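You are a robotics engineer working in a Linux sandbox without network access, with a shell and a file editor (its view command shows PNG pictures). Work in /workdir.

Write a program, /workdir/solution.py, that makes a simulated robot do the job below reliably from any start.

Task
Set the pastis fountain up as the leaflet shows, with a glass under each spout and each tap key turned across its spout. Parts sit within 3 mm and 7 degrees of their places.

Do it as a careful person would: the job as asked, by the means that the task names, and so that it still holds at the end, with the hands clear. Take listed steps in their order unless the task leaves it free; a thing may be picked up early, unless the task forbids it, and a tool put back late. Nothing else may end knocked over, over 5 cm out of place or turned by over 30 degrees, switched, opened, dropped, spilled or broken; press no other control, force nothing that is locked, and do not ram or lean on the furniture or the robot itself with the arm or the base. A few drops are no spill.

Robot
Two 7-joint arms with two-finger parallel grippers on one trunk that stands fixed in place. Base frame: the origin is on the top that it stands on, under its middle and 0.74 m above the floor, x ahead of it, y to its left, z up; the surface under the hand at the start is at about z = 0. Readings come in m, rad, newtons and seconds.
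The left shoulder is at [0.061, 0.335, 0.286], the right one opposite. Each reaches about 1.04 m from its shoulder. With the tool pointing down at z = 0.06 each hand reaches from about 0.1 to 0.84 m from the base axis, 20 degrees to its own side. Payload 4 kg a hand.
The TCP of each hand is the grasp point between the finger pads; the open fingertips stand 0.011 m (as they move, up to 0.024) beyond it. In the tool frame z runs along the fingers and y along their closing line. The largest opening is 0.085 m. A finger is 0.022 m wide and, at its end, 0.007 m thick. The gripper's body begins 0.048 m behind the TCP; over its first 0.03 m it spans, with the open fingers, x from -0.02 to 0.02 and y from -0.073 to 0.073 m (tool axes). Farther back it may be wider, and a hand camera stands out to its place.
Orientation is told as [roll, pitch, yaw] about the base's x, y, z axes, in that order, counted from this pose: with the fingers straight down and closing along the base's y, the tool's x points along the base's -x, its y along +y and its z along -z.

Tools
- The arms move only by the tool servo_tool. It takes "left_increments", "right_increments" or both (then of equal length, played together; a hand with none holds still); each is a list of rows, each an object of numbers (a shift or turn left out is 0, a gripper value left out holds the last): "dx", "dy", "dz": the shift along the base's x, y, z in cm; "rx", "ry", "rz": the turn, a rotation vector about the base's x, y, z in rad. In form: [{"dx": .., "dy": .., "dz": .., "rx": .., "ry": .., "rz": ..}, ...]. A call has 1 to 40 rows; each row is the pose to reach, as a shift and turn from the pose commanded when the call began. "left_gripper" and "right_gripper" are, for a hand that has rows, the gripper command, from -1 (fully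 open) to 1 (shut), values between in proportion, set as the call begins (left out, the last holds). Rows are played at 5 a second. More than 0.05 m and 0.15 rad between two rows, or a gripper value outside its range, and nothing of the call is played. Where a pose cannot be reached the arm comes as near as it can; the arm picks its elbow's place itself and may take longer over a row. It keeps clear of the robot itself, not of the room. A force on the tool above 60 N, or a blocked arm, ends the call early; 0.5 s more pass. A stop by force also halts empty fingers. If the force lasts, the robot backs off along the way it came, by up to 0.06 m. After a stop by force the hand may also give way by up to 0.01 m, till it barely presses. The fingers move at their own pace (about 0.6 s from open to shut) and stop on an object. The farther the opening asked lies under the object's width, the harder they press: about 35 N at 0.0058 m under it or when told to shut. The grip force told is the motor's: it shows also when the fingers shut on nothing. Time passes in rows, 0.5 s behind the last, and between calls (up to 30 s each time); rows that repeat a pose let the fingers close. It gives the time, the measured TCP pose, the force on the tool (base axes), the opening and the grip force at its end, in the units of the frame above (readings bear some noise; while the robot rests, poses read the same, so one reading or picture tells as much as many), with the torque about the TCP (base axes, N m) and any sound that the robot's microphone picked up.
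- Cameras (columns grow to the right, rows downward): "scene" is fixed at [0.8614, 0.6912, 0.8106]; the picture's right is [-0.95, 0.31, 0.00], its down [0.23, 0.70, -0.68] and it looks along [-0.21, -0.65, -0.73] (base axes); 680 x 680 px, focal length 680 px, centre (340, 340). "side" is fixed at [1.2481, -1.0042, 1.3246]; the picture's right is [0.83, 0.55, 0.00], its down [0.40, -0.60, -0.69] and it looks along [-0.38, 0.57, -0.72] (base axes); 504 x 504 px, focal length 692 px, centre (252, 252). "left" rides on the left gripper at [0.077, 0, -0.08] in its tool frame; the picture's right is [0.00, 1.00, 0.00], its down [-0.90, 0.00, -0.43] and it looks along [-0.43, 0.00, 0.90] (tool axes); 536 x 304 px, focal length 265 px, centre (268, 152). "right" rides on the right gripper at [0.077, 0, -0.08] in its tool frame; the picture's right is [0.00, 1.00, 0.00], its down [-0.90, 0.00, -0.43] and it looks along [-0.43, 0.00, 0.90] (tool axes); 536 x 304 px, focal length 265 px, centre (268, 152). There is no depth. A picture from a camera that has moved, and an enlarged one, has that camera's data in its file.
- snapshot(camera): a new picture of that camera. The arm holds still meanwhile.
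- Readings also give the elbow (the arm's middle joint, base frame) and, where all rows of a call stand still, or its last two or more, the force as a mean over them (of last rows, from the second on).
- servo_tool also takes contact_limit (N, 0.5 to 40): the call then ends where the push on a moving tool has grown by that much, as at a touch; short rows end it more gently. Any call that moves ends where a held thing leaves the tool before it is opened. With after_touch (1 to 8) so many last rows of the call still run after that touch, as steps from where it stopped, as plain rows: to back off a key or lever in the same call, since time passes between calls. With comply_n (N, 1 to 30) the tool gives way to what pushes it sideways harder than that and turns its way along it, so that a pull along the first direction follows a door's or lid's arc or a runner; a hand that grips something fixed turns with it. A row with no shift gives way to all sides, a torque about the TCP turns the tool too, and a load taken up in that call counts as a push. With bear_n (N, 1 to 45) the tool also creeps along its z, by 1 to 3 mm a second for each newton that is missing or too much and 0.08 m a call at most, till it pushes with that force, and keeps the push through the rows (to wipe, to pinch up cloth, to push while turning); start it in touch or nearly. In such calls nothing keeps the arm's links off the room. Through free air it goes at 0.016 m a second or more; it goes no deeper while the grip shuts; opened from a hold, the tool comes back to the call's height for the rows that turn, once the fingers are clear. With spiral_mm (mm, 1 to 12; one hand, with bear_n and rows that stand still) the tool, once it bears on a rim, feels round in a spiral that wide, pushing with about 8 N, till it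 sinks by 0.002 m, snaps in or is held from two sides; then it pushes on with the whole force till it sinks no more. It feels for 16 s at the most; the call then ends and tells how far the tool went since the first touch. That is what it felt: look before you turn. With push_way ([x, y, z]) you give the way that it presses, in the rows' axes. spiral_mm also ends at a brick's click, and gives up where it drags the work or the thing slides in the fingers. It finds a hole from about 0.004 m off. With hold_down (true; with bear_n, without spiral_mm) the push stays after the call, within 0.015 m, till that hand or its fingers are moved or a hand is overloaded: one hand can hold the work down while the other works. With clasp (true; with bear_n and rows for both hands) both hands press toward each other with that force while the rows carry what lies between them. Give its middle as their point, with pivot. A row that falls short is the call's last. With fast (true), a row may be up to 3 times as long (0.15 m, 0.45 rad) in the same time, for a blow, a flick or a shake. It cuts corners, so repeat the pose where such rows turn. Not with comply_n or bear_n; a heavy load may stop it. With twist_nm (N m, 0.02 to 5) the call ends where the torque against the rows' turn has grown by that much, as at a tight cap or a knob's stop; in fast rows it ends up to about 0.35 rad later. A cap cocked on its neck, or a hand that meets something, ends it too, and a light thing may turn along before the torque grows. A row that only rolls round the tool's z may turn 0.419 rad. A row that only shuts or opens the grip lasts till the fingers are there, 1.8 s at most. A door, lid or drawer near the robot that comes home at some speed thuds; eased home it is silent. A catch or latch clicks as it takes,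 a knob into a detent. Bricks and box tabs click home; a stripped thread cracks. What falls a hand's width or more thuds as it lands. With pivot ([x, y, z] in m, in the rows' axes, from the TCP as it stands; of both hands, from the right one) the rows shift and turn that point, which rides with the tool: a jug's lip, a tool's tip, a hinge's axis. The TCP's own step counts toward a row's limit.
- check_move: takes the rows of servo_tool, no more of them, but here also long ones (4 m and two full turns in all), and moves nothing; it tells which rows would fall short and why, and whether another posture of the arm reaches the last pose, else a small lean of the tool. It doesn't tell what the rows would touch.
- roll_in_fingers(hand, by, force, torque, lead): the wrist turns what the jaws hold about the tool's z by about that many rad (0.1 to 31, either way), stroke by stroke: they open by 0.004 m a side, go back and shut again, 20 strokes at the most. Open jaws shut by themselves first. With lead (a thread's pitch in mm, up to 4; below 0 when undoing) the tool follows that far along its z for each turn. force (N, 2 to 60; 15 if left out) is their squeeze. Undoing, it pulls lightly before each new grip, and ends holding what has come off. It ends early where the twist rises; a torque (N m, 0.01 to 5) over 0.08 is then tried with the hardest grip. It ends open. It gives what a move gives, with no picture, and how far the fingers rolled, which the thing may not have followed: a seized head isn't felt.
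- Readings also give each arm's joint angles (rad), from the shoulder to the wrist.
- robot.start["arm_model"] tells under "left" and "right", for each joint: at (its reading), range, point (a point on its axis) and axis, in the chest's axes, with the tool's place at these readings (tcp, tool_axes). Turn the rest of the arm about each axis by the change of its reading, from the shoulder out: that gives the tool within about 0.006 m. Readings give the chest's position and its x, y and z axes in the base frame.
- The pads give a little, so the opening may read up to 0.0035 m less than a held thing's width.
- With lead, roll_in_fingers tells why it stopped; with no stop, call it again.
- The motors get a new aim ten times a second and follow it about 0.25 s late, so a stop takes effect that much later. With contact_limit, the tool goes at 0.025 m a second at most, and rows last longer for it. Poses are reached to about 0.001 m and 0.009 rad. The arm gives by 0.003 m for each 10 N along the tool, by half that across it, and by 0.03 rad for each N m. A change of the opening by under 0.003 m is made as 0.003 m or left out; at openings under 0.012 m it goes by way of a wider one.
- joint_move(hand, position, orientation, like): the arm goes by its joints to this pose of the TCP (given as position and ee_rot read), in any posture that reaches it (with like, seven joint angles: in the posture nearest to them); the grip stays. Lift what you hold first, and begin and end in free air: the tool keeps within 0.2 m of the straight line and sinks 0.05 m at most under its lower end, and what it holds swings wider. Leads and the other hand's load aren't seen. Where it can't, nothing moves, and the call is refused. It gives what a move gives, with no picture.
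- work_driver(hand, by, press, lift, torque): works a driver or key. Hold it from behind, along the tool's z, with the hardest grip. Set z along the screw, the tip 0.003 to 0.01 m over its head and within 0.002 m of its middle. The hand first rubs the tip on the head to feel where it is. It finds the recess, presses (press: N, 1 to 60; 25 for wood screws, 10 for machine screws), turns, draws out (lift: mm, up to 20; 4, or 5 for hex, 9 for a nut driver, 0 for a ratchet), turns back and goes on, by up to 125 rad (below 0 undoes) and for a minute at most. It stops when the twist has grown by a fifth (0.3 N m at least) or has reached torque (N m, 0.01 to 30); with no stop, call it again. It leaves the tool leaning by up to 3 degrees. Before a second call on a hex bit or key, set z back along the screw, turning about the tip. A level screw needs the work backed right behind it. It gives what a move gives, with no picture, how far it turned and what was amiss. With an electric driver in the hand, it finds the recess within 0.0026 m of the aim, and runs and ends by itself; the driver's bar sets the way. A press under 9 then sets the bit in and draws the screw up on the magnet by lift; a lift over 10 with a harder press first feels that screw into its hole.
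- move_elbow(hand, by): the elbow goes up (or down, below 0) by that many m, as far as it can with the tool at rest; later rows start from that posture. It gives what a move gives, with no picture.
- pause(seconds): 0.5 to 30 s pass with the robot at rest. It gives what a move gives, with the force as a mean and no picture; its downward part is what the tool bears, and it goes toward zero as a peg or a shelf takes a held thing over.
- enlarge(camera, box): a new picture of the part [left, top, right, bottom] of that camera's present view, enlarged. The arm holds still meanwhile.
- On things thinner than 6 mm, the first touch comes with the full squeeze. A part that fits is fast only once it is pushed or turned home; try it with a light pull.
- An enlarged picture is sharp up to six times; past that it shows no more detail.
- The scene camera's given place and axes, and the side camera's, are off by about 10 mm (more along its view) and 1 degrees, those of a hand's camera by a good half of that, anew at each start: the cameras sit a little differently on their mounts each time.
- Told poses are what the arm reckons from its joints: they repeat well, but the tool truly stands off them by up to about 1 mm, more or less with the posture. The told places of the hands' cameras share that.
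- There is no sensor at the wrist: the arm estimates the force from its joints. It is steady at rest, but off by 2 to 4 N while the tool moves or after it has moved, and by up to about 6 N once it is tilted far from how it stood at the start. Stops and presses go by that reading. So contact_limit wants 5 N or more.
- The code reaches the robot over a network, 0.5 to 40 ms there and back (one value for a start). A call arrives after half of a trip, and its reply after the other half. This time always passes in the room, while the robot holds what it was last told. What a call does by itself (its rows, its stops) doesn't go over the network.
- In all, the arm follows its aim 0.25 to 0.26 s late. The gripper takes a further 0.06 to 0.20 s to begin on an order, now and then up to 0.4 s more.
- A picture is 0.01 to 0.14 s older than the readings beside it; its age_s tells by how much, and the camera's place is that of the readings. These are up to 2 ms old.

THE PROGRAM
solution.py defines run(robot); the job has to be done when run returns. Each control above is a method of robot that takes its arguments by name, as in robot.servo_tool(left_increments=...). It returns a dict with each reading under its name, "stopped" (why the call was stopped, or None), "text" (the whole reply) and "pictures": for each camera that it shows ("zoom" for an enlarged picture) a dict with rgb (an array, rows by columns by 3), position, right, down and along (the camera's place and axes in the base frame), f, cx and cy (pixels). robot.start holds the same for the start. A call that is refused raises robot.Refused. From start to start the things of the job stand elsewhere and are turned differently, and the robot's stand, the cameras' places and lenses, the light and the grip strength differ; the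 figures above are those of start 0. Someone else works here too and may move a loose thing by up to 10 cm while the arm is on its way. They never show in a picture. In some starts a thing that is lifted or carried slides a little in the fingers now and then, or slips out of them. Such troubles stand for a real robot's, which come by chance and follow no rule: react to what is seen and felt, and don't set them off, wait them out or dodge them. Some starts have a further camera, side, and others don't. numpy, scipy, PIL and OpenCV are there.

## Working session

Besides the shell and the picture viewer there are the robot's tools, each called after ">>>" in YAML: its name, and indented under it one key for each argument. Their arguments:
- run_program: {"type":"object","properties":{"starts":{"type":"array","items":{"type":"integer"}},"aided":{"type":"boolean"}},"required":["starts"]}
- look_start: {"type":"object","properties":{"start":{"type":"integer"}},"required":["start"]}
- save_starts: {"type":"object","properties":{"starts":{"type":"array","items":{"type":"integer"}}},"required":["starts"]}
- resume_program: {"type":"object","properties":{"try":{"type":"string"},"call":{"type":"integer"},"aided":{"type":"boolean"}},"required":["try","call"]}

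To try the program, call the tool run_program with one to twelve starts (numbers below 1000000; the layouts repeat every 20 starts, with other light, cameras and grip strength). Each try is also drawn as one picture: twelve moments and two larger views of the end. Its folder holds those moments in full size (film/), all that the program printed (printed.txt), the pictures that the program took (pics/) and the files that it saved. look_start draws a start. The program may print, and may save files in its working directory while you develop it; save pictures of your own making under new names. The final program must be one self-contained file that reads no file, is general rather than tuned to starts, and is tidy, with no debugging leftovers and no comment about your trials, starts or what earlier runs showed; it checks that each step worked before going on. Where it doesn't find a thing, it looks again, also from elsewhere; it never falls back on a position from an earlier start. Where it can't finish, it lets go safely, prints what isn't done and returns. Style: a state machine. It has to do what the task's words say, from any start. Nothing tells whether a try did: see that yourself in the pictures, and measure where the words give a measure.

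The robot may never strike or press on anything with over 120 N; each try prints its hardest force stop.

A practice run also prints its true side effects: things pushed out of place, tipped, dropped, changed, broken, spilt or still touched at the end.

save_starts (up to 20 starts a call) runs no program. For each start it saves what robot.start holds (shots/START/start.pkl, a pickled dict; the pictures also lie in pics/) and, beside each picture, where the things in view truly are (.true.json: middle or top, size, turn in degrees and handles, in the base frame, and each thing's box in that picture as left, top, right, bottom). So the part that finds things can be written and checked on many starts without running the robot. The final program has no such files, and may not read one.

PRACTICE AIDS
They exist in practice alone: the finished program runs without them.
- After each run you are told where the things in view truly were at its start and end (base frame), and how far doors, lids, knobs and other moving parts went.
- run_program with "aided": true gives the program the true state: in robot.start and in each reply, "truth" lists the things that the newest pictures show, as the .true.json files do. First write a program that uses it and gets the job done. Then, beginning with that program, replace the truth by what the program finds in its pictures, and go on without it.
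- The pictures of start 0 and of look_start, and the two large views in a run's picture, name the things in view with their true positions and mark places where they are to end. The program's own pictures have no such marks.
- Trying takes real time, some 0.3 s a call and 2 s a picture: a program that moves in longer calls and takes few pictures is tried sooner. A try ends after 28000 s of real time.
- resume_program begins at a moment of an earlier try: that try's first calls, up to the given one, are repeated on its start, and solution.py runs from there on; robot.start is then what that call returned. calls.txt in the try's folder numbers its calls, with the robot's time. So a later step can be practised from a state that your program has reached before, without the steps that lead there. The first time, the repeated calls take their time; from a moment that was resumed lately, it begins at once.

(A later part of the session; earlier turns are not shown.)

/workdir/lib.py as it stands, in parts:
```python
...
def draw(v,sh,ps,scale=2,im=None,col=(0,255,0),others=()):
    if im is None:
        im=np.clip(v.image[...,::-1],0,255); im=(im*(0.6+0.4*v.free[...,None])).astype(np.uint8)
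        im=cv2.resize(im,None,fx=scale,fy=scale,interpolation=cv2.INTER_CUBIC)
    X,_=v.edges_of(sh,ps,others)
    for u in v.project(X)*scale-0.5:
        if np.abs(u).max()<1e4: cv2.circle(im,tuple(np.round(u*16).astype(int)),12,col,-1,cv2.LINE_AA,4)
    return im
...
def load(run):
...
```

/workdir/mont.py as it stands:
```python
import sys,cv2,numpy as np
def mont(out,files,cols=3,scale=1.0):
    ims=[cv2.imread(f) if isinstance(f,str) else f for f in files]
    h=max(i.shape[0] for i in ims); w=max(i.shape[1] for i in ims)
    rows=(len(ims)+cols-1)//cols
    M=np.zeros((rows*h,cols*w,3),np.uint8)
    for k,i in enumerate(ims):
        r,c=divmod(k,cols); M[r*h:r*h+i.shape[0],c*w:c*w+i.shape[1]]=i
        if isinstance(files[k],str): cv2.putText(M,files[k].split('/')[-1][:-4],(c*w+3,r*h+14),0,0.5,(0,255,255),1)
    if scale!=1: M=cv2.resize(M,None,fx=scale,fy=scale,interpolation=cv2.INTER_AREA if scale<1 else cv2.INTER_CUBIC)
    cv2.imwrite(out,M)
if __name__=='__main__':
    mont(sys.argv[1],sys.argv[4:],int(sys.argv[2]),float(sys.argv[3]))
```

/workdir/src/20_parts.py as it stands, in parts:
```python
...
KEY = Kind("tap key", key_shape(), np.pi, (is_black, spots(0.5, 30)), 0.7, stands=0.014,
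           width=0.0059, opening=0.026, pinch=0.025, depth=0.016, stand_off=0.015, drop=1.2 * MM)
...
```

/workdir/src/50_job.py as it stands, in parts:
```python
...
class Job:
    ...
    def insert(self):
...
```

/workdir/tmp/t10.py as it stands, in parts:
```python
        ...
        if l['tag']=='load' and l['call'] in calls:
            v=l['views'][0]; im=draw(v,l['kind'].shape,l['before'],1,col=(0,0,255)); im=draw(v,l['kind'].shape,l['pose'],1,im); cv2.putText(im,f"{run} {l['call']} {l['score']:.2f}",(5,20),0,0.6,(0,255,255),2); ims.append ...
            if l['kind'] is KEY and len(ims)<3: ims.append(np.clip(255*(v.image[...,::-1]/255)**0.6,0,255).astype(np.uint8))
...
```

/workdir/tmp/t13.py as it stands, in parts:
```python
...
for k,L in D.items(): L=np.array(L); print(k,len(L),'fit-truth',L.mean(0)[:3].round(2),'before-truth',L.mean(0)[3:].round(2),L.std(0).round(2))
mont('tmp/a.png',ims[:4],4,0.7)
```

```bash
cd /workdir && cat src/50_job.py
```

```text
# ---------------------------------------------------------------- the job

CLEARANCE = 0.02
SURE = 0.7
MOST_SETBACKS = 12
WORK_AREA = np.array([0.55, 0.0, 0.0]), 0.32
SIDE = 0.29


class Job:
    """The state machine. Each state is a method that returns the next state, or None at the end."""

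    def __init__(self, robot):
        self.robot = robot
        readings = dict(robot.start)
        self.hands = [Hand(robot, side, readings) for side in ("left", "right")]
        self.places = leaflet()
        self.fitted, self.loose = {}, []
        self.foot_seen_by = {}
        self.hand, self.place, self.part, self.lost = self.hands[0], None, None, None
        self.resume, self.setbacks = self.get_ready, 0

    def run(self):
        state = self.get_ready
        while state:
            try:
                state = state()
            except (Trouble, self.robot.Refused) as trouble:
                print(f"{state.__name__}: {trouble}")
                self.setbacks += 1
                if self.setbacks < MOST_SETBACKS:
                    state = self.recover
                else:
                    state = self.give_up if self.setbacks < MOST_SETBACKS + 4 else None
        left = [place.kind.name for place in self.places if place not in self.fitted]
        print("Not done: " + ", ".join(left) if left else "The fountain is set up.")

    # what is known of the table

    @property
    def foot(self):
        return self.fitted[self.places[0]]

    def parts(self, but=None):
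        return [part for part in (*self.fitted.values(), *self.loose) if part is not but]

    def missing(self, kind):
        return sum(place.kind is kind for place in self.places) > sum(part.kind is kind for part in self.parts())

    def hand_for(self, point):
        return self.hands[int(point[1] < self.foot.pose.p[1])]

    def seat(self, place):
        """Where a place's part belongs, from where the part under it is."""
        base = self.fitted[place.base].pose
        if place.kind in (STEM, CROWN):
            base = upright(base.p, self.foot.pose.yaw)
        return base @ place.seat

    def target(self, place):
        """The seat, shifted within its play toward where it is meant to be over the foot."""
        seat = self.seat(place)
        off = ((self.foot_seen_by[self.hand] @ place.on_foot).p - seat.p) * [1, 1, 0]
        return seat.shifted(unit(off) * min(np.linalg.norm(off), 0.45 * MM))

    # ways through the room

    def top_near(self, start, end, radius):
        """The highest point of the parts within a radius of a way, seen from above."""
        way, top = (end - start)[:2], BOARD
        for corners in (part.corners for part in self.parts()):
            along = np.clip((corners - start)[:, :2] @ way / (way @ way + 1e-9), 0, 1)
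            near = np.linalg.norm((corners - start)[:, :2] - along[:, None] * way, axis=1) < radius
            top = max(top, corners[near, 2].max(initial=BOARD))
        return top

    def clear_height(self, hand, start, end):
        """The least height of the TCP at which the hand and its load pass over everything on a way."""
        below, radius = 0.025, hand.width / 2 + 0.02
        if hand.load:
            below = max(below, hand.load.corners[:, 2].max())
            radius = max(radius, np.linalg.norm(hand.load.corners[:, :2], axis=1).max())
        return CLEARANCE + max(self.top_near(start, end, radius + 0.025) + below, self.top_near(start, end, 0.125))

    def cross(self, hand, goal, opening=None):
        """Up, across and down to a pose."""
        start = hand.aim
        height = self.clear_height(hand, start.p, goal.p)
        corners = [hand.within_reach(pose.raised(height - pose.p[2])) for pose in (start, goal) if pose.p[2] < height]
        hand.go(*corners, goal, opening=opening)

    def park(self, hand):
        if apart(hand.aim, hand.rest) > 0.01:
            self.cross(hand, hand.rest)

    def travel(self, hand, goal, opening=None):
        """Crosses to a pose, with the other hand out of the way."""
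        self.park(self.hands[self.hands[0] is hand])
        self.hand = hand
        self.cross(hand, goal, opening)

    def look_out(self, hand, point, yaw, height, slant):
        """Takes the TCP to that height, where the camera sees a point at a slant from straight down."""
        pose = pointing_down([*point[:2], height], hand.sign * yaw)
        back = (pose.apply(hand.lens.p)[2] - point[2]) * np.tan(slant) - hand.lens.p[0]
        pose = hand.within_reach(pose.shifted(pose.R[:, 0] * back))
        pose.p[2] = max(height, self.clear_height(hand, pose.p, pose.p))
        self.travel(hand, pose, FULL_OPENING)

    def tool_yaws(self, hand, kind, yaw):
        """The yaws of the tool that suit a part turned by that yaw, the handiest first."""
        period = kind.period or np.pi / 8
        yaws = wrap(yaw if kind.period else 0, period) + period * np.arange(-10, 11)
        yaws = [y for y in yaws if -0.25 < hand.sign * y < np.pi + 0.25]
        return sorted(yaws, key=lambda y: abs(hand.sign * y - 1.0))

    # getting to know the table

    def get_ready(self):
        for hand in self.hands:
            self.hand = hand
            hand.unwind()
        self.resume = self.find_foot
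        return self.find_foot

    def views_of_table(self):
        for hand in self.hands:
            yield View(self.robot.start["pictures"][hand.side])
        for hand in self.hands:
            self.look_out(hand, WORK_AREA[0], 0.5 * (self.setbacks % 3), 0.33, 0.2)
            yield hand.look_around()

    def find_foot(self):
        for view in self.views_of_table():
            for score, foot in search(FOOT, [view], *WORK_AREA, [TABLE], most=3)[:1]:
                self.note("foot", score)
                if score > SURE:
                    self.fitted[self.places[0]] = foot
                    return self.calibrate
        raise Trouble("the foot is not found")

    def calibrate(self):
        """Finds how each hand's camera sits on its mount, from views all round the foot."""
        for hand in self.hands:
            views, poses = [], []
            for yaw, aside in ((0.0, 0.12), (0.0, -0.02), (1.5, 0.0), (3.0, 0.0)):
                self.look_out(hand, self.foot.pose.p + [0, hand.sign * aside, 0], yaw, 0.2, 0.35)
                view = hand.look_near(self.foot.pose.p, 0.135)
                pose = search(FOOT, [view], self.foot.pose.p, 0.04, [TABLE], most=1)[0][1].pose
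                pose = upright(pose.p, self.foot.pose.yaw + wrap(pose.yaw - self.foot.pose.yaw, QUARTER))
                for reach in (6 * MM, 3 * MM):
                    pose = fit(FOOT.shape, pose, [view], [0.01] * 3 + [0.03] * 3, reach)
                self.seen("calibrate", FOOT, pose, view, likeness(Part(FOOT, pose), [view]))
                if likeness(Part(FOOT, pose), [view]) < SURE:
                    raise Trouble("the foot is not where it was")
                views.append(view)
                poses.append(pose)
            hand.mount, self.foot.pose = solve_mount(views, poses)
            self.foot_seen_by[hand] = self.foot.pose
        self.resume = self.choose
        return self.survey

    def examine(self, part):
        """Takes a close look at a resting part and corrects its pose. Tells whether it is there."""
        view, others = self.hand.look(part), self.parts(but=part)
        part.pose = refine(part, [view], others)
        self.seen("examine", part.kind, part.pose, view, likeness(part, [view], others), others)
        return likeness(part, [view], others) > SURE

    def look_for(self, kinds, centre, half, anywhere=False):
        """Searches a square from two sides for missing parts, and takes a close look at each find."""
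        hand, views, finds = self.hand_for(centre), [], []
        for yaw in np.array([0.0, 1.5]) + 0.5 * (self.setbacks % 3):
            self.look_out(hand, centre, yaw, 0.30, 0.3)
            views.append(hand.look_near(centre, half))
        self.surveyed(centre, views)
        for kind in filter(self.missing, kinds):
            heights = {kind.stands, BOARD, TABLE} if anywhere else {kind.stands}
            finds += search(kind, views, centre, half, heights, self.parts(), 8 if kind in (GLASS, KEY) else 3)
        for score, part in sorted(finds, key=lambda find: -find[0]):
            if (score > 0.45 and self.missing(part.kind)
                    and not any(part.overlaps(other) for other in self.parts()) and self.examine(part)):
                self.loose.append(part)

    def survey(self):
        """Looks over each hand's side of the foot for the loose parts."""
        for hand in self.hands:
            self.look_for(LOOSE_KINDS, self.foot.pose.p + [0, hand.sign * SIDE, 0], 0.2)
        return self.choose

    def hunt(self):
        """Looks for the part that is wanted: first where it was lost, then all over the table."""
        kind = self.place.kind
        squares = [(self.foot.pose.p + [0, aside, 0], 0.2) for aside in (SIDE, -SIDE, 0)]
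        if self.lost is not None:
            squares.insert(0, (self.lost * [1, 1, 0], 0.14))
        for centre, half in squares:
            self.look_for([kind], centre, half, anywhere=True)
            if not self.missing(kind):
                self.lost = None
                return self.choose
        self.setbacks += 3
        raise Trouble(f"the {kind.name} is not found")

    # taking a part

    def choose(self):
        """Takes the next step of the leaflet; of like parts, the one nearest to a place of its kind."""
        self.resume = self.choose
        empty = [place for place in self.places if place not in self.fitted]
        if not empty:
            return self.inspect
        self.place = empty[0]
        later = self.places[self.places.index(self.place):]
        if any(place.kind in (CROWN, GLOBE) and place in self.fitted for place in later):
            return self.give_up
        if self.missing(self.place.kind):
            return self.hunt
        pairs = [(place, part) for place in empty for part in self.loose if place.kind is part.kind is self.place.kind]
        self.place, self.part = min(pairs, key=lambda pair: apart(self.seat(pair[0]), pair[1].pose))
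        return self.approach

    def grip_pose(self, part, yaw):
        return pointing_down(part.pose.p + UP * (part.kind.pinch + fingertip(part.kind.width)), yaw)

    def best_grip(self, hand, part):
        """The handiest grip that leaves the open fingers room about a part."""
        def cramp(grip):
            rooms = [room(grip.local(other.corners), part.kind.opening) for other in self.parts(but=part)]
            return -min(*rooms, 0.012) + (not hand.reaches(grip.raised(0.05)))
        return min((self.grip_pose(part, yaw) for yaw in self.tool_yaws(hand, part.kind, part.pose.yaw)), key=cramp)

    def approach(self):
        """Comes down over the part, until two looks in a row show it in one place."""
        part, kind, hand = self.part, self.part.kind, self.hand_for(self.part.pose.p)
        grip = self.best_grip(hand, part)
        self.travel(hand, grip.raised(max(self.clear_height(hand, grip.p, grip.p) - grip.p[2], 0.05)), kind.opening)
        for look in range(5):
            before = part.pose
            if not self.examine(part):
                self.loose.remove(part)
                self.lost = before.p
                raise Trouble(f"the {kind.name} is not where it was")
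            if look and apart(before, part.pose) < 1.5 * MM:
                return self.grasp
            hover = self.best_grip(hand, part).raised(kind.shape.height - kind.pinch + 0.012)
            hand.go(hover.raised(hand.aim.p[2] - hover.p[2]), hover)
        raise Trouble(f"the {kind.name} does not stand still")

    def grasp(self):
        hand, part, kind = self.hand, self.part, self.part.kind
        yaw = min(self.tool_yaws(hand, kind, part.pose.yaw), key=lambda y: abs(y - hand.yaw_of(hand.aim)))
        if hand.feel(self.grip_pose(part, yaw)):
            raise Trouble(f"the fingers met something beside the {kind.name}")
        hand.set_fingers(kind.width - 4 * MM)
        hand.play([hand.aim] * 2)
        if abs(hand.width - kind.width) > 2.5 * MM:
            raise Trouble(f"the fingers missed the {kind.name}")
        held = hand.pose.inverse() @ upright(part.pose.p, hand.pose.yaw)
        held.p[1] = 0
        hand.load = Part(kind, held)
        self.loose.remove(part)
        hand.go(hand.aim.raised(0.025))
        hand.load.pose = self.measure_load()
        return self.carry

    def measure_load(self):
        """How the load sits in the fingers now."""
        hand, kind = self.hand, self.hand.load.kind
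        part = Part(kind, hand.load_pose)
        view = hand.look(part)
        score, part.pose = refine_held(part, view, hand.pose)
        self.seen("load", kind, part.pose, view, score, (), hand.load_pose)
        if score < 0.4:
            raise Trouble(f"the {kind.name} is not seen in the fingers")
        return hand.pose.inverse() @ part.pose

    # fitting it

    def tool_for(self, seat):
        """The tool pose that puts the load on a seat, at the yaw nearest to the tool's present one."""
        hand, kind = self.hand, self.hand.load.kind
        now = (hand.aim @ hand.load.pose).yaw
        yaw = now - wrap(now - seat.yaw, kind.period) if kind.period else now
        return upright(seat.p, yaw) @ hand.load.pose.inverse()

    def carry(self):
        """Brings the load beside its place, so that the place shows."""
        hand, kind = self.hand, self.place.kind
        seat = self.seat(self.place)
        beside = pointing_down(seat.p, self.tool_yaws(hand, kind, seat.yaw)[0])
        beside = beside.shifted(-beside.R[:, 0] * kind.stand_off)
        beside.p[2] = self.clear_height(hand, beside.p, seat.p)
        self.travel(hand, beside)
        return self.sight

    def sight(self):
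        """Measures the part on which the load is to sit."""
        hand, base = self.hand, self.fitted[self.place.base]
        others = self.parts(but=base)
        view = hand.past_load(hand.look_near(self.seat(self.place).p + UP * self.place.kind.depth / 2, 0.05))
        slack = standing(3 * MM, 0.01 if base.kind.period else 1e-4)
        found = Part(base.kind, fit(base.kind.shape, base.pose, [view], slack, 4 * MM, others))
        self.seen("sight", base.kind, found.pose, view, likeness(found, [view], others, 0.02), others, base.pose)
        if likeness(found, [view], others, 0.02) < 0.6:
            self.follow_fountain()
            raise Trouble(f"the {base.kind.name} is not where it was")
        base.pose = found.pose
        if base is self.foot:
            self.foot_seen_by[hand] = base.pose
        return self.line_up

    def follow_fountain(self):
        """Looks whether the foot has been moved with all that is on it, or the part under the load alone."""
        hand, base = self.hand, self.fitted[self.place.base]
        view, before = hand.past_load(hand.look_around()), self.foot.pose
        for score, foot in search(FOOT, [view], before.p, 0.12, [TABLE], most=3, least=0.3)[:1]:
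            if score > 0.6:
                move = upright(foot.pose.p, before.yaw + wrap(foot.pose.yaw - before.yaw, QUARTER)) @ before.inverse()
                for part in self.fitted.values():
                    part.pose = move @ part.pose
                self.foot_seen_by = {seer: move @ pose for seer, pose in self.foot_seen_by.items()}
        found = Part(base.kind, refine(base, [view], self.parts(but=base), 0.3))
        if likeness(found, [view], self.parts(but=base), 0.3) > 0.6:
            base.pose = found.pose

    def line_up(self):
        """Holds the load just over the mouth of its place."""
        hand, kind = self.hand, self.place.kind
        mouth = self.target(self.place).raised(kind.depth + 2 * MM)
        above = self.tool_for(mouth.raised(0.013))
        hand.go(above.raised(max(0, hand.aim.p[2] - above.p[2])), above)
        hand.load.pose = self.measure_load()
        if hand.feel(self.tool_for(mouth), 3 * MM):
            raise Trouble(f"the {kind.name} met something over its place")
        for _ in range(8):
            miss = (hand.load_pose.p - mouth.p) * [1, 1, 0]
            if np.linalg.norm(miss) < kind.play:
                break
            hand.play([hand.aim.shifted(-0.6 * miss)] * 2)
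        if np.linalg.norm(self.measure_load().p - hand.load.pose.p) > 2 * MM:
            raise Trouble(f"the {kind.name} slid in the fingers")
        return self.insert

    def gap(self):
        return self.hand.load_pose.p[2] - self.seat(self.place).p[2]

    def insert(self):
        hand, kind = self.hand, self.place.kind
        touched = hand.feel(hand.aim.raised(kind.drop - self.gap()), 1.5 * MM)
        self.note("insert", touched, hand.read("wrist_force"), (hand.load_pose.p - self.target(self.place).p) / MM)
        if self.gap() > 3 * MM and kind in (STEM, CROWN):
            hand.play([hand.aim] * 3, bear_n=8, spiral_mm=4)
            self.note("spiral", hand.read("wrist_force"), (hand.load_pose.p - self.target(self.place).p) / MM)
        if self.gap() > 3 * MM:
            raise Trouble(f"the {kind.name} does not go in")
        return self.release

    def release(self):
        hand, kind = self.hand, self.place.kind
        self.fitted[self.place] = Part(kind, self.seat(self.place))
        hand.let_go(kind.opening)
        hand.go(hand.aim.raised(kind.shape.height - kind.pinch + 0.025))
        return self.verify

    # checking

    def check(self, place, leeway):
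        """Takes a close look at a fitted part. If it is off its seat, it counts as loose or lost again."""
        part, seat = self.fitted[place], self.seat(place)
        kind, others, view = part.kind, self.parts(but=part), self.hand.look(part)
        spin = 0.05 if kind.period else 1e-4
        found = Part(kind, fit(kind.shape, part.pose, [view], [2 * MM] * 3 + [0.02, 0.02, spin], 3 * MM, others))
        score = likeness(found, [view], others, 0.3)
        self.seen("check", kind, found.pose, view, score, others, seat)
        if score > 0.55 and np.linalg.norm(found.pose.p - seat.p) < leeway and angle_between(seat, found.pose) < 0.1:
            part.pose = fit(kind.shape, part.pose, [view], standing(2 * MM, spin), 3 * MM, others)
            return
        del self.fitted[place]
        part.pose = found.pose
        self.loose.append(part)
        raise Trouble(f"the {kind.name} is not on its seat")

    def verify(self):
        self.check(self.place, 2.8 * MM)
        return self.choose

    def inspect(self):
        """Checks from both sides the fitted parts on which nothing rests."""
        self.resume = self.inspect
        bases = [place.base for place in self.fitted]
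        tops = [place for place in self.fitted if place.base and place not in bases and place.kind is not SEAL]
        for hand in self.hands:
            places = [place for place in tops if self.hand_for(self.seat(place).p) is hand]
            if places:
                self.look_out(hand, self.foot.pose.p + [0, hand.sign * 0.15, 0.1], 0.0, 0.32, 0.25)
            for place in places:
                self.check(place, 5 * MM)
        return self.finish if len(self.fitted) == len(self.places) else self.choose

    # setbacks, and the end

    def recover(self):
        """Gets the hand clear of things, and goes back to the start of the step."""
        hand = self.hand
        self.debug_recover()
        if hand.load and not hand.holds:
            self.lost = hand.pose.p
            hand.let_go(hand.load.kind.opening)
            if apart(hand.pose, self.foot.pose) < 0.2:
                self.resume = self.inspect
        elif not hand.load and self.part and hand.width < self.part.kind.opening - 3 * MM:
            hand.let_go(self.part.kind.opening)
        hand.go(hand.within_reach(hand.aim.raised(0.04)))
        return self.carry if hand.load else self.resume

    def give_up(self):
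        """Sets the load down where it came from."""
        hand = self.hand
        if hand.load and hand.holds:
            if self.setbacks < MOST_SETBACKS + 2:
                self.travel(hand, self.tool_for(self.part.pose.raised(0.03)))
            hand.feel(hand.aim.raised(self.part.pose.p[2] - hand.load_pose.p[2]))
        if hand.load:
            hand.let_go(hand.load.kind.opening)
            hand.go(hand.within_reach(hand.aim.raised(0.05)))
        return self.finish

    def finish(self):
        for hand in self.hands:
            self.park(hand)


def run(robot):
    Job(robot).run()
```

```bash
cd /workdir && cat src/90_dev.py; cat lib.py; cat nt.sh; cat slides.py; ls runs | tail -30; ls src
```

```text
# ================================================================ development only
import pickle, traceback, io
np.set_printoptions(precision=4, suppress=True, linewidth=200)
NAMES = {'fountain foot': FOOT, 'fountain stem': STEM, 'pastis glass': GLASS, 'tap crown': CROWN, 'tap key': KEY, 'red seal': SEAL, 'glass globe': GLOBE, 'ice strainer': STRAINER, 'fountain lid': LID}
LOG = []; TRACE = []
class Spy:
    def __init__(s, robot):
        s.r = robot; s.start = robot.start; s.Refused = robot.Refused; s.n = 0; s.truth = robot.start.get('truth'); s.t = 0
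    def __getattr__(s, name):
        def call(**kw):
            if s.n > 800: raise SystemError('call budget')
            r = getattr(s.r, name)(**kw); s.n += 1
            s.t = r.get('t', s.t)
            if r.get('truth'): s.truth = r['truth']
            TRACE.append((s.n, name, {k: v for k, v in r.items() if k not in ('pictures', 'text', 'arm_model')}))
            for p in r['pictures'].values(): p['call'] = s.n; p['truth'] = r.get('truth')
            for l in r['text'].split('\n'):
                if l and not any(l.startswith(k) for k in ('t:', 'left_', 'right_', 'chest', 'taken')) and 'joints allow' not in l and 'times; it' not in l: print(f'   |{s.n}|', l)
            return r
        return call
_init = View.__init__
def _vinit(s, picture, mount=None):
    _init(s, picture, mount); s.picture = picture
View.__init__ = _vinit
def pack(v):
    p = dict(v.picture); p['rgb'] = cv2.imencode('.png', p['rgb'])[1]
    return dict(picture=p, mount=(v.mount.p, v.mount.R), free=cv2.imencode('.png', v.free)[1])
def tpose(t): return upright([*t['centre'][:2], t['foot_top_z'][0]], np.radians(t['yaw']))
NOTES = io.StringIO()
def note(s, *a): print(f'[{s.robot.n} t{s.robot.t}]', *[round(float(x), 4) if isinstance(x, (float, np.floating)) else x for x in a], file=NOTES)
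def seen(s, tag, kind, pose, view, score, others=(), before=None):
    extra = []
    if before is not None: extra += ['moved', ((pose.p - before.p) / MM).round(2), np.degrees(turn_between(before.R, pose.R)).round(1)]
    ts = [t for t in view.picture.get('truth') or [] if NAMES.get(t['name']) is kind]
    if ts:
        t = min(ts, key=lambda t: apart(tpose(t), pose)); extra += ['truth', t['centre'], t['foot_top_z'], t['yaw'], t.get('tilt'), 'err', ((pose.p - tpose(t).p) / MM).round(1)]
    s.note(tag, kind.name, round(score, 2), pose.p, round(np.degrees(pose.yaw), 1), *extra)
    LOG.append(dict(tag=tag, kind=kind.name, pose=(pose.p, pose.R), before=before and (before.p, before.R), views=[pack(view)], score=score, others=[(o.kind.name, o.pose.p, o.pose.R) for o in others], call=s.robot.n))
Job.note, Job.seen = note, seen
def surveyed(s, centre, views):
    LOG.append(dict(tag='survey', centre=centre, views=[pack(v) for v in views], foot=(s.foot.pose.p, s.foot.pose.R), call=s.robot.n, others=[(o.kind.name, o.pose.p, o.pose.R) for o in s.parts()]))
def debug_recover(s):
    s.note('recover at', s.hand.pose.p, s.hand.width, s.hand.read('grasp_force')); print('   at call', s.robot.n)
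Job.surveyed, Job.debug_recover = surveyed, debug_recover
def run(robot):
    try: Job(Spy(robot)).run()
    except Exception: print(traceback.format_exc()[-700:])
    open('notes.txt', 'w').write(NOTES.getvalue()); pickle.dump(LOG, open('log.pkl', 'wb')); pickle.dump(TRACE, open('trace.pkl', 'wb'))
import glob,pickle,time
for _f in sorted(glob.glob('/workdir/src/[1-5]*.py')): exec(compile(open(_f).read(),_f,'exec'))
from mont import mont
np.set_printoptions(precision=4,suppress=True,linewidth=200)
NAMES={'fountain foot':FOOT,'fountain stem':STEM,'pastis glass':GLASS,'tap crown':CROWN,'tap key':KEY,'red seal':SEAL,'glass globe':GLOBE,'ice strainer':STRAINER,'fountain lid':LID}
def tpose(t): return upright([*t['centre'][:2],t['foot_top_z'][0]],np.radians(t['yaw']))
def draw(v,sh,ps,scale=2,im=None,col=(0,255,0),others=()):
    if im is None:
        im=np.clip(v.image[...,::-1],0,255); im=(im*(0.6+0.4*v.free[...,None])).astype(np.uint8)
        im=cv2.resize(im,None,fx=scale,fy=scale,interpolation=cv2.INTER_CUBIC)
    X,_=v.edges_of(sh,ps,others)
    for u in v.project(X)*scale-0.5:
        if np.abs(u).max()<1e4: cv2.circle(im,tuple(np.round(u*16).astype(int)),12,col,-1,cv2.LINE_AA,4)
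    return im
import json,os
KINDS={k.name:k for k in NAMES.values()}
def unpack(d):
    p=dict(d['picture']); p['rgb']=cv2.imdecode(p['rgb'],1); v=View(p,Pose(*d['mount'])); v.free=cv2.imdecode(d['free'],0); v.picture=p; return v
def load(run):
    d=glob.glob(f'/workdir/runs/{run.rstrip("/")}')[0]; L=pickle.load(open(d+'/log.pkl','rb'))
    for l in L:
        l['views']=[unpack(v) for v in l['views']]
        for k in ('pose','before','foot'):
            if l.get(k): l[k]=Pose(*l[k])
        if 'kind' in l: l['kind']=KINDS[l['kind']]
        l['others']=[Part(KINDS[n],Pose(p,R)) for n,p,R in l.get('others',[])]
    return L
def pics(run):
    out=[]
    for f in sorted(glob.glob(f'/workdir/runs/{run}*/pics/*_zoom.png')):
        j=json.load(open(f[:-3]+'json')); j['rgb']=cv2.imread(f)[...,::-1].copy(); out.append(j)
    return out
#!/bin/bash
# nt.sh RUN FROM TO : compact notes
awk -v a=$2 -v b=$3 '{n=substr($1,2)+0; if(n>=a&&n<=b) print}' /workdir/runs/$1/notes.txt | sed -E 's/ t[0-9.]+\]/]/; s/ +/ /g; s/\[ /[/g; s/ \]/]/g; s/truth (\[[^]]*\]) \[[^]]*\]/T\1/'
"""lists in-hand shifts, and jumps of things that are not held, from a run's trace"""
import sys; sys.path.insert(0,'/workdir')
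from lib import *
for d in sorted(sum((glob.glob('/workdir/runs/'+a) for a in sys.argv[1:]),[])):
    if not os.path.exists(d+'/trace.pkl'): continue
    T=pickle.load(open(d+'/trace.pkl','rb')); last={}; name=d.split('/')[-1]
    for n,call,r in T:
        if 'left_position' not in r or not r.get('truth'): continue
        for side in ('left','right'):
            tool=Pose(r[side+'_position'],Rotation.from_euler('xyz',r[side+'_ee_rot']).as_matrix()@TOOL_DOWN)
            ts=[t for t in r['truth'] if t['name'] in NAMES and NAMES[t['name']] is not FOOT and abs(NAMES[t['name']].width-r[side+'_width'])<0.003 and np.linalg.norm(tool.local(t['centre'])[:2])<0.02 and abs(tool.local(t['centre'])[2])<0.075]
            if r[side+'_grasp_force']<5 or not ts: last.pop(side,None); continue
            t=min(ts,key=lambda t:abs(tool.local(t['centre'])[2]-(NAMES[t['name']].pinch+fingertip(NAMES[t['name']].width)-NAMES[t['name']].shape.height/2))); q=tool.local(t['centre'])/MM
            if side in last and t['name']!='tap crown' or side in last and abs(q[2]-last[side][0][2])<10:
                q0,t0,tl,z0=last[side]
                if np.abs(q-q0).max()>1.9 or abs((t.get('tilt') or 0)-tl)>2: print(name,n,t['name'],'shift',(q-q0).round(1),'tilt',tl,t.get('tilt'),'t',t0,r['t'],'z',round(z0,3),round(tool.p[2],3),'w',r[side+'_width'],'F',r[side+'_grasp_force'])
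            last[side]=(q,r['t'],t.get('tilt') or 0,tool.p[2])
002_start11
003_start0
004_start0
005_start1
006_start0
007_start0
008_start0
008_start1
008_start2
008_start3
009_start10
009_start12
009_start13
009_start14
009_start15
009_start16
009_start4
009_start5
009_start6
009_start7
009_start8
009_start9
010_start10
010_start17
010_start18
010_start19
010_start28
010_start5
010_start7
010_start8
10_geom.py
20_parts.py
30_vision.py
40_hand.py
50_job.py
90_dev.py
```

```bash
cd /workdir && cat runs/010_start7/printed.txt | head -60; ./nt.sh 010_start7 150 330 | cut -c1-230
```

```text
   |72| stopped in row 3 (right hand): the held thing left the tool; the commanded pose is now the measured one
grasp: the glass has left the fingers
   at call 72
   |156| stopped in row 8 (left hand): the force on the tool changed by as much as was asked; the commanded pose now lies on the row's line, as far along as the tool got
insert: the glass does not go in
   at call 156
line_up: the tap key slid in the fingers
   at call 203
   |211| stopped in row 15 (left hand): the force on the tool changed by as much as was asked; the commanded pose now lies on the row's line, as far along as the tool got
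insert: the tap key does not go in
   at call 211
   |220| stopped in row 15 (left hand): the force on the tool changed by as much as was asked; the commanded pose now lies on the row's line, as far along as the tool got
insert: the tap key does not go in
   at call 220
   |228| stopped in row 16 (left hand): the force on the tool changed by as much as was asked; the commanded pose now lies on the row's line, as far along as the tool got
insert: the tap key does not go in
   at call 228
insert: the tap key does not go in
   at call 236
insert: the tap key does not go in
   at call 244
   |257| stopped in row 14 (left hand): the force on the tool changed by as much as was asked; the commanded pose now lies on the row's line, as far along as the tool got
insert: the tap key does not go in
   at call 257
insert: the tap key does not go in
   at call 266
   |280| stopped in row 14 (left hand): the force on the tool changed by as much as was asked; the commanded pose now lies on the row's line, as far along as the tool got
insert: the tap key does not go in
   at call 280
   |292| stopped in row 14 (left hand): the force on the tool changed by as much as was asked; the commanded pose now lies on the row's line, as far along as the tool got
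insert: the tap key does not go in
   |294| stopped in row 8 (left hand): the force on the tool changed by as much as was asked; the commanded pose now lies on the row's line, as far along as the tool got
Not done: tap key, tap key, tap key, tap key, seal, globe, strainer, lid
[151] sight foot 1.12 [0.5657 0.0418 -0.] 83.9 moved [0.68 -2.11 -0.01] [-0. 0. -0.2] T[0.566, 0.044, 0.021] 84.0 0 err [-0.3 -2.2 -0.]
[153] load glass 0.74 [0.6266 0.0932 0.0339] 67.7 moved [-1.1 0.51 -1.9] [-0.6 0.4 -0.] T[0.626, 0.095, 0.071] 83.0 4 err [0.6 -1.8 2.9]
[155] load glass 0.83 [0.6273 0.092 0.0231] 67.8 moved [-0.81 -0.14 -0.35] [-0.4 0.3 -0.] T[0.627, 0.094, 0.06] 83.0 4 err [0.3 -2. 2.1]
[156] insert True [0.8 0.6 -0.1] [0.1778 0.3488 3.9104]
[156] recover at [0.6284 0.0913 0.1038] 0.0499 19.8
[159] sight foot 1.12 [0.5655 0.0416 -0.0001] 83.9 moved [-0.19 -0.23 -0.01] [-0. 0. -0.] T[0.566, 0.044, 0.021] 84.0 0 err [-0.5 -2.4 -0.1]
[161] load glass 0.78 [0.6265 0.0923 0.0353] 67.7 moved [-1.02 0.03 -0.32] [-0.2 0.5 -0.] T[0.627, 0.094, 0.073] 83.0 4 err [-0.5 -1.7 1.3]
[163] load glass 0.92 [0.627 0.0913 0.0231] 67.7 moved [-1.16 -0.15 0.14] [-0.1 0.9 0.] T[0.628, 0.093, 0.06] 83.0 4 err [-1. -1.7 2.1]
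[164] insert False [-1.1 -1.3 2.1] [0.459 -0.1733 0.8885]
[167] check glass 1.19 [0.626 0.0915 0.0159] 83.9 moved [-1.79 -0.3 -0.06] [0.1 -0.1 0.] T[0.626, 0.093, 0.053] 82.0 0 err [0. -1.5 -0.1]
[170] examine crown 1.12 [0.5462 -0.2013 0.012] 1.0 T[0.546, -0.201, 0.035] 91.0 0 err [0.2 -0.3 -0.]
[172] examine crown 1.11 [0.5461 -0.2012 0.0119] 1.0 T[0.546, -0.201, 0.035] 91.0 0 err [0.1 -0.2 -0.1]
[177] load crown 1.16 [0.546 -0.2019 0.0362] -89.1 moved [-0.38 -0.05 -0.46] [0.1 -0. -0.1] T[0.546, -0.202, 0.06] 91.0 0 err [0. 0.1 -0.8]
[179] sight stem 1.16 [0.5656 0.044 0.0197] 84.2 moved [-0.25 -0.15 -0.] [-0. -0. 0.] T[0.566, 0.044, 0.071] 84.0 0 err [-0.4 0. -0.3]
[181] load crown 1.1 [0.565 0.0444 0.1368] -96.3 moved [-0.05 0.17 0.16] [0. 0.1 -0.] T[0.565, 0.044, 0.16] 83.0 0 err [0. 0.4 -0.2]
[183] load crown 1.13 [0.5656 0.0438 0.1235] -96.4 moved [0.13 0.11 -0.24] [-0. -0.1 -0.] T[0.566, 0.043, 0.147] 83.0 0 err [-0.4 0.8 -0.5]
[184] insert False [-1.1 0.3 -2.8] [-0.0766 -0.0326 0.2588]
[187] check crown 1.11 [0.5653 0.0439 0.1077] 83.7 moved [-0.24 -0.14 -0.24] [-0.1 -0. -0.1] T[0.566, 0.043, 0.131] 84.0 0 err [-0.7 0.9 -0.3]
[190] examine tap key 1.15 [0.6175 0.3573 0.014] 83.2 T[0.618, 0.358, 0.033] 84.0 0 err [-0.5 -0.7 -0.]
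[192] examine tap key 1.1 [0.6176 0.3575 0.014] 83.7 T[0.618, 0.358, 0.033] 84.0 0 err [-0.4 -0.5 -0.]
[197] load tap key 0.89 [0.6175 0.356 0.039] 83.7 moved [0.07 -1.14 0.] [-0.3 -0. 0.1] T[0.618, 0.358, 0.058] 84.0 0 err [-0.5 -2. -0.]
[199] sight crown 1.24 [0.5653 0.0416 0.108] 83.5 moved [-0.05 -2.42 0.] [-0. 0. -0.2] T[0.566, 0.043, 0.131] 84.0 0 err [-0.7 -1.4 -0.]
[201] load tap key 0.54 [0.6112 0.0791 0.1471] 128.2 moved [-1.1 -0.45 0.02] [0.2 -0.5 -0.2] T[0.611, 0.081, 0.166] 128.0 0 err [0.2 -1.9 0.1]
[203] load tap key 0.95 [0.6074 0.0854 0.134] 128.3 moved [-4.92 5.68 0.07] [-0.1 0.1 0.1] T[0.613, 0.082, 0.152] 128.0 1 err [-5.6 3.4 -0.]
[203] recover at [0.613 0.0807 0.1829] 0.006 40.5
[206] sight crown 1.21 [0.5658 0.0417 0.1079] 83.5 moved [0.55 0.08 -0.02] [-0. -0. 0.] T[0.566, 0.043, 0.131] 84.0 0 err [-0.2 -1.3 -0.1]
[208] load tap key 0.94 [0.6069 0.0855 0.1466] 128.8 moved [-5.24 6.11 0.08] [-0.2 0.1 0.1] T[0.613, 0.081, 0.165] 129.0 1 err [-6.1 4.5 0.6]
[210] load tap key 0.99 [0.6131 0.0787 0.1337] 128.9 moved [0.3 -0.4 -0.01] [-0.1 0.2 0.1] T[0.618, 0.075, 0.152] 129.0 1 err [-4.9 3.7 -0.3]
[211] insert True [1.1 -0.1 2.] [1.1153 -0.0543 6.2585]
[211] recover at [0.6195 0.074 0.1711] 0.006 39.8
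[214] sight crown 1.21 [0.5658 0.0414 0.1079] 83.4 moved [-0.02 -0.22 -0.03] [-0. 0. -0.1] T[0.566, 0.043, 0.131] 83.0 0 err [-0.2 -1.6 -0.1]
[216] load tap key 0.93 [0.6127 0.0781 0.1469] 128.4 moved [0.53 -0.89 -0.02] [-0.1 0.1 0.1] T[0.618, 0.075, 0.165] 128.0 1 err [-5.3 3.1 -0.1]
[219] load tap key 0.96 [0.6129 0.0786 0.1339] 128.3 moved [0.08 -0.08 0.01] [-0.1 -0.1 -0.] T[0.618, 0.076, 0.152] 128.0 1 err [-5.1 2.6 0.9]
[220] insert True [0.2 0.1 2.5] [0.5513 0.1183 6.2478]
[220] recover at [0.6183 0.0748 0.1711] 0.006 40.1
[223] sight crown 1.2 [0.5658 0.0416 0.1079] 82.9 moved [0.01 0.17 -0.01] [-0. 0. -0.5] T[0.566, 0.043, 0.131] 83.0 0 err [-0.2 -1.4 -0.1]
[225] load tap key 0.96 [0.6123 0.0781 0.1465] 127.8 moved [-0.17 0.05 0.] [-0.1 -0.1 -0.1] T[0.617, 0.075, 0.165] 128.0 0 err [-4.7 3.1 0.5]
[227] load tap key 0.96 [0.6123 0.0783 0.1334] 128.1 moved [-0.4 0.05 0.01] [0. -0. 0.3] T[0.618, 0.075, 0.152] 128.0 1 err [-5.7 3.3 0.4]
[228] insert True [0.6 -0.5 2.3] [0.9909 0.5085 5.8599]
[228] recover at [0.6191 0.0748 0.1707] 0.006 40.4
[231] sight crown 1.17 [0.5657 0.0416 0.1079] 82.9 moved [-0.09 0.02 0.] [-0. -0. -0.] T[0.566, 0.043, 0.131] 83.0 0 err [-0.3 -1.4 -0.1]
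[233] load tap key 0.96 [0.613 0.0794 0.1468] 128.2 moved [0.23 0.2 -0.] [-0.2 0.1 0.4] T[0.618, 0.076, 0.165] 128.0 1 err [-5. 3.4 -0.2]
[235] load tap key 0.91 [0.6133 0.0782 0.1335] 128.3 moved [0.34 -0.45 -0.01] [-0.1 0. 0.1] T[0.618, 0.075, 0.152] 128.0 1 err [-4.7 3.2 0.5]
[236] insert False [2.2 0.8 5.1] [1.4807 0.5362 4.9483]
[236] recover at [0.6193 0.0748 0.1698] 0.006 39.8
[239] sight crown 1.2 [0.5656 0.0416 0.1079] 82.6 moved [-0.08 0.01 -0.03] [-0. 0. -0.3] T[0.566, 0.043, 0.131] 83.0 0 err [-0.4 -1.4 -0.1]
[241] load tap key 0.94 [0.6126 0.0785 0.1468] 127.8 moved [-0.5 0.2 0.01] [-0.1 0.1 0.1] T[0.618, 0.075, 0.165] 127.0 1 err [-5.4 3.5 0.8]
[243] load tap key 0.95 [0.6129 0.0781 0.1327] 127.5 moved [0.41 -0.3 -0.02] [0. 0.1 -0.3] T[0.618, 0.075, 0.152] 127.0 1 err [-5.1 3.1 -0.3]
[244] insert False [1.5 0.6 6.3] [0.9209 0.182 5.2114]
[244] recover at [0.6192 0.0736 0.17] 0.006 39.9
[247] sight crown 1.19 [0.5658 0.0417 0.1079] 82.6 moved [0.19 0.04 -0.02] [-0. 0. -0.1] T[0.566, 0.043, 0.131] 83.0 0 err [-0.2 -1.3 -0.1]
[249] load tap key 0.94 [0.6135 0.0787 0.1456] 127.1 moved [0.02 -0.15 -0.] [-0.1 0.1 -0.1] T[0.619, 0.075, 0.164] 127.0 1 err [-5.5 3.7 -0.4]
[256] load tap key 0.91 [0.6136 0.0773 0.1335] 127.8 moved [0.62 -0.72 -0.03] [0. -0. 0.1] T[0.618, 0.074, 0.152] 128.0 1 err [-4.4 3.3 0.5]
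[257] insert True [1.1 -0.5 2.8] [1.0418 0.2259 6.6457]
[257] recover at [0.6195 0.0736 0.1714] 0.006 40.2
[260] sight crown 1.2 [0.5653 0.0418 0.1078] 82.7 moved [-0.49 0.11 -0.] [-0. -0. 0.2] T[0.566, 0.043, 0.131] 83.0 0 err [-0.7 -1.2 -0.2]
[262] load tap key 0.91 [0.6119 0.0786 0.1465] 127.8 moved [-0.28 0.31 0.01] [0. -0.1 0.1] T[0.617, 0.075, 0.165] 128.0 1 err [-5.1 3.6 0.5]
[265] load tap key 0.92 [0.613 0.0783 0.134] 127.8 moved [0.23 -0.11 -0.] [0. -0.1 0.] T[0.618, 0.074, 0.153] 128.0 1 err [-5. 4.3 0.]
[266] insert False [1.9 0.4 6.5] [1.4397 0.7455 4.9485]
[266] recover at [0.6197 0.0743 0.1697] 0.006 40.3
[269] sight crown 1.19 [0.5656 0.0417 0.1078] 82.5 moved [0.3 -0.11 -0.01] [-0. 0. -0.3] T[0.566, 0.043, 0.131] 82.0 0 err [-0.4 -1.3 -0.2]
[271] load tap key 0.82 [0.6125 0.0775 0.144] 127.4 moved [0.14 0.15 0.] [-0.1 0.1 0.1] T[0.618, 0.073, 0.162] 127.0 1 err [-5.5 4.5 0.]
[279] load tap key 0.79 [0.613 0.0786 0.1322] 127.2 moved [0.22 -0.23 -0.01] [-0.2 -0. -0.2] T[0.618, 0.075, 0.151] 127.0 1 err [-5. 3.6 0.2]
[280] insert True [-0.3 0.1 2.4] [1.127 0.6344 5.9956]
[280] recover at [0.6199 0.0736 0.1707] 0.006 40.6
[283] sight crown 1.24 [0.5655 0.0416 0.1078] 82.5 moved [-0.16 -0.05 -0.01] [-0. 0. -0.] T[0.566, 0.043, 0.131] 82.0 0 err [-0.5 -1.4 -0.2]
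[285] load tap key 0.89 [0.6122 0.0781 0.1464] 127.2 moved [-0.3 -0.08 0.01] [-0.1 -0. -0.2] T[0.618, 0.074, 0.165] 127.0 1 err [-5.8 4.1 0.4]
[291] load tap key 0.88 [0.6127 0.0786 0.1339] 127.3 moved [0.11 -0.35 -0.01] [0. -0.2 0.1] T[0.618, 0.075, 0.152] 127.0 1 err [-5.3 3.6 -0.1]
[292] insert True [-0.8 -0.3 2.9] [0.7713 0.3759 6.2195]
```

```bash
cd /workdir && cat > tmp/k1.py <<'E'
import sys; sys.path.insert(0,'/workdir')
from lib import *
ims=[]
for run,calls in (('010_start7',(197,201,203,208)),('010_start18',None)):
    L=load(run)
    ls=[l for l in L if l['tag']=='load' and l['kind'] is KEY]
    ls=[l for l in ls if l['call'] in calls] if calls else ls[:4]
    for l in ls:
        v=l['views'][0]
        im=draw(v,KEY.shape,l['pose'],scale=1)
        im=draw(v,KEY.shape,l['before'],scale=1,im=im,col=(0,0,255))
        cv2.putText(im,f"{run} {l['call']} {l['score']:.2f}",(5,15),0,0.5,(255,255,0),1)
        ims.append(im)
print([i.shape for i in ims])
cv2.imwrite('tmp/a.png',np.vstack([np.hstack(ims[i:i+2]) for i in range(0,8,2)]))
E
python3 tmp/k1.py
```

```text
[(304, 536, 3), (304, 536, 3), (304, 536, 3), (304, 536, 3), (304, 536, 3), (304, 536, 3), (304, 536, 3), (304, 536, 3)]
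```

View /workdir/tmp/a.png

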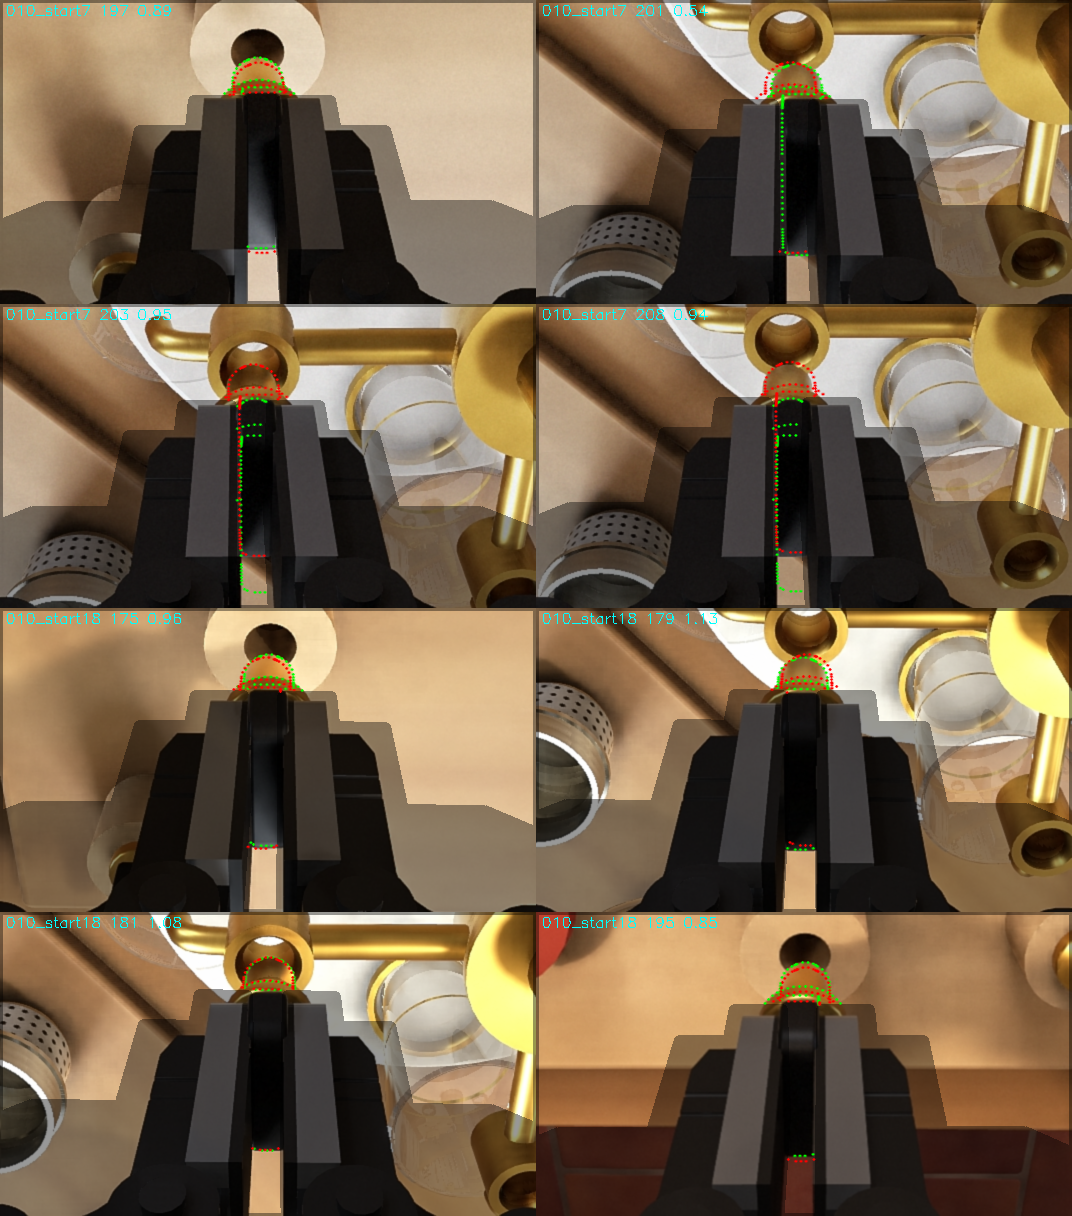

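```bash
cd /workdir && cat tmp/t11.py; cat tmp/t13.py; ls runs/009_start4 runs/008_start0; python3 - <<'E'
import sys; sys.path.insert(0,'/workdir')
from lib import *
for d in sorted(glob.glob('/workdir/runs/0[01][089]_*')):
    if not os.path.exists(d+'/log.pkl'): continue
    L=pickle.load(open(d+'/log.pkl','rb'))
    print(d.split('/')[-1], os.path.exists(d+'/trace.pkl'), sum(l['tag']=='load' and l.get('kind')=='tap key' for l in L), set(l['tag'] for l in L))
E
```

```text
import sys; sys.path.insert(0,'/workdir')
from lib import *
ims=[]
def toolat(T,call,v):
    r=[r for n,_,r in T if n<call and 'left_position' in r][-1]
    side=min(('left','right'),key=lambda s:np.linalg.norm(r[s+'_position']-v.pose.p))
    return Pose(r[side+'_position'],Rotation.from_euler('xyz',r[side+'_ee_rot']).as_matrix()@TOOL_DOWN), r[side+'_width']
if __name__=='__main__':
  for run in ('009_start8','009_start14','009_start6'):
    T=pickle.load(open(f'runs/{run}/trace.pkl','rb'))
    L=[l for l in load(run) if l['tag']=='load']
    for l in [[l for l in L if l['kind'] is k][i] for k,i in ((KEY,0),(KEY,7),(LID,0))]:
        v=l['views'][0]; tool,w=toolat(T,l['call'],v)
        im=cv2.resize(np.clip(255*(v.image[...,::-1]/255)**0.6,0,255).astype(np.uint8),None,fx=2,fy=2,interpolation=cv2.INTER_CUBIC)
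        tip,half=fingertip(w)/MM,w/2/MM
        for sd in (-1,1):
            P=np.array(box((-11,11),(half,half+7),(tip-37,tip)))*[MM,sd*MM,MM]
            cv2.polylines(im,[cv2.convexHull(np.round(v.project(tool.apply(P))*2).astype(np.int32))],True,(0,255,255),1)
        v.free[:]=1; draw(v,l['kind'].shape,l['before'],2,im); ims.append(im[:,300:800])
  mont('tmp/a.png',ims,3,0.8)
import sys; sys.path.insert(0,'/workdir'); sys.path.insert(0,'/workdir/tmp')
from lib import *
from t11 import toolat
import collections
D=collections.defaultdict(list); ims=[]
for run in ['009_start%d'%s for s in (4,6,8,9,12,13,14,15,16)]:
    T=pickle.load(open(f'runs/{run}/trace.pkl','rb'))
    for l in load(run):
        if l['tag']!='load': continue
        k=l['kind']; v=l['views'][0]; tool,w=toolat(T,l['call'],v)
        v=View(v.picture|{'truth':0},v.mount).covered(tool.apply(b) for b in finger_blocks(w))
        p=fit(k.shape,l['before'],[v],[2*MM,MM,2*MM,0.02,0.02,0.02 if k.period else 1e-4],2*MM,(),tool.R)
        ts=[t for t in l['views'][0].picture['truth'] if NAMES.get(t['name']) is k and apart(tpose(t),p)<0.005]
        if not ts: continue
        c=np.array(ts[0]['centre']); mid=UP*k.shape.height/2
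        D[k.name].append(np.r_[(p.apply(mid)-c)@tool.R,(l['before'].apply(mid)-c)@tool.R]/MM)
        if k is KEY and len(D[k.name])%12==1:
            v.image=255*(v.image/255)**0.6; ims.append(draw(v,k.shape,p,3)[0:850,520:1080])
for k,L in D.items(): L=np.array(L); print(k,len(L),'fit-truth',L.mean(0)[:3].round(2),'before-truth',L.mean(0)[3:].round(2),L.std(0).round(2))
mont('tmp/a.png',ims[:4],4,0.7)
runs/008_start0:
calls.txt
film
film.png
log.pkl
pics
printed.txt
solution.py

runs/009_start4:
calls.txt
film
film.png
log.pkl
pics
printed.txt
solution.py
trace.pkl
008_start0 False 0 {'load', 'examine', 'survey', 'calibrate', 'sight', 'verify'}
008_start1 False 0 {'load', 'examine', 'survey', 'calibrate', 'sight', 'verify'}
008_start2 False 4 {'load', 'examine', 'survey', 'calibrate', 'sight', 'verify'}
008_start3 False 4 {'load', 'examine', 'survey', 'calibrate', 'sight', 'verify'}
009_start10 True 0 {'calibrate'}
009_start12 True 8 {'load', 'examine', 'survey', 'calibrate', 'sight', 'verify'}
009_start13 True 8 {'load', 'examine', 'survey', 'calibrate', 'sight', 'verify'}
009_start14 True 8 {'load', 'examine', 'survey', 'calibrate', 'sight', 'verify'}
009_start15 True 8 {'load', 'examine', 'survey', 'calibrate', 'sight', 'verify'}
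009_start16 True 8 {'load', 'examine', 'survey', 'calibrate', 'sight', 'verify'}
009_start4 True 8 {'load', 'examine', 'survey', 'calibrate', 'sight', 'verify'}
009_start6 True 8 {'load', 'examine', 'survey', 'calibrate', 'sight', 'verify'}
009_start8 True 8 {'load', 'examine', 'survey', 'calibrate', 'sight', 'verify'}
009_start9 True 8 {'load', 'examine', 'survey', 'calibrate', 'sight', 'verify'}
010_start10 True 19 {'load', 'examine', 'survey', 'calibrate', 'sight', 'check'}
010_start17 True 12 {'load', 'examine', 'survey', 'calibrate', 'sight', 'check'}
010_start18 True 15 {'load', 'examine', 'survey', 'calibrate', 'sight', 'check'}
010_start19 True 12 {'load', 'examine', 'survey', 'calibrate', 'sight', 'check'}
010_start28 True 12 {'load', 'examine', 'survey', 'calibrate', 'sight', 'check'}
010_start5 True 12 {'load', 'examine', 'survey', 'calibrate', 'sight', 'check'}
010_start7 True 21 {'load', 'examine', 'survey', 'calibrate', 'sight', 'check'}
010_start8 True 24 {'load', 'examine', 'survey', 'calibrate', 'sight', 'check'}
```

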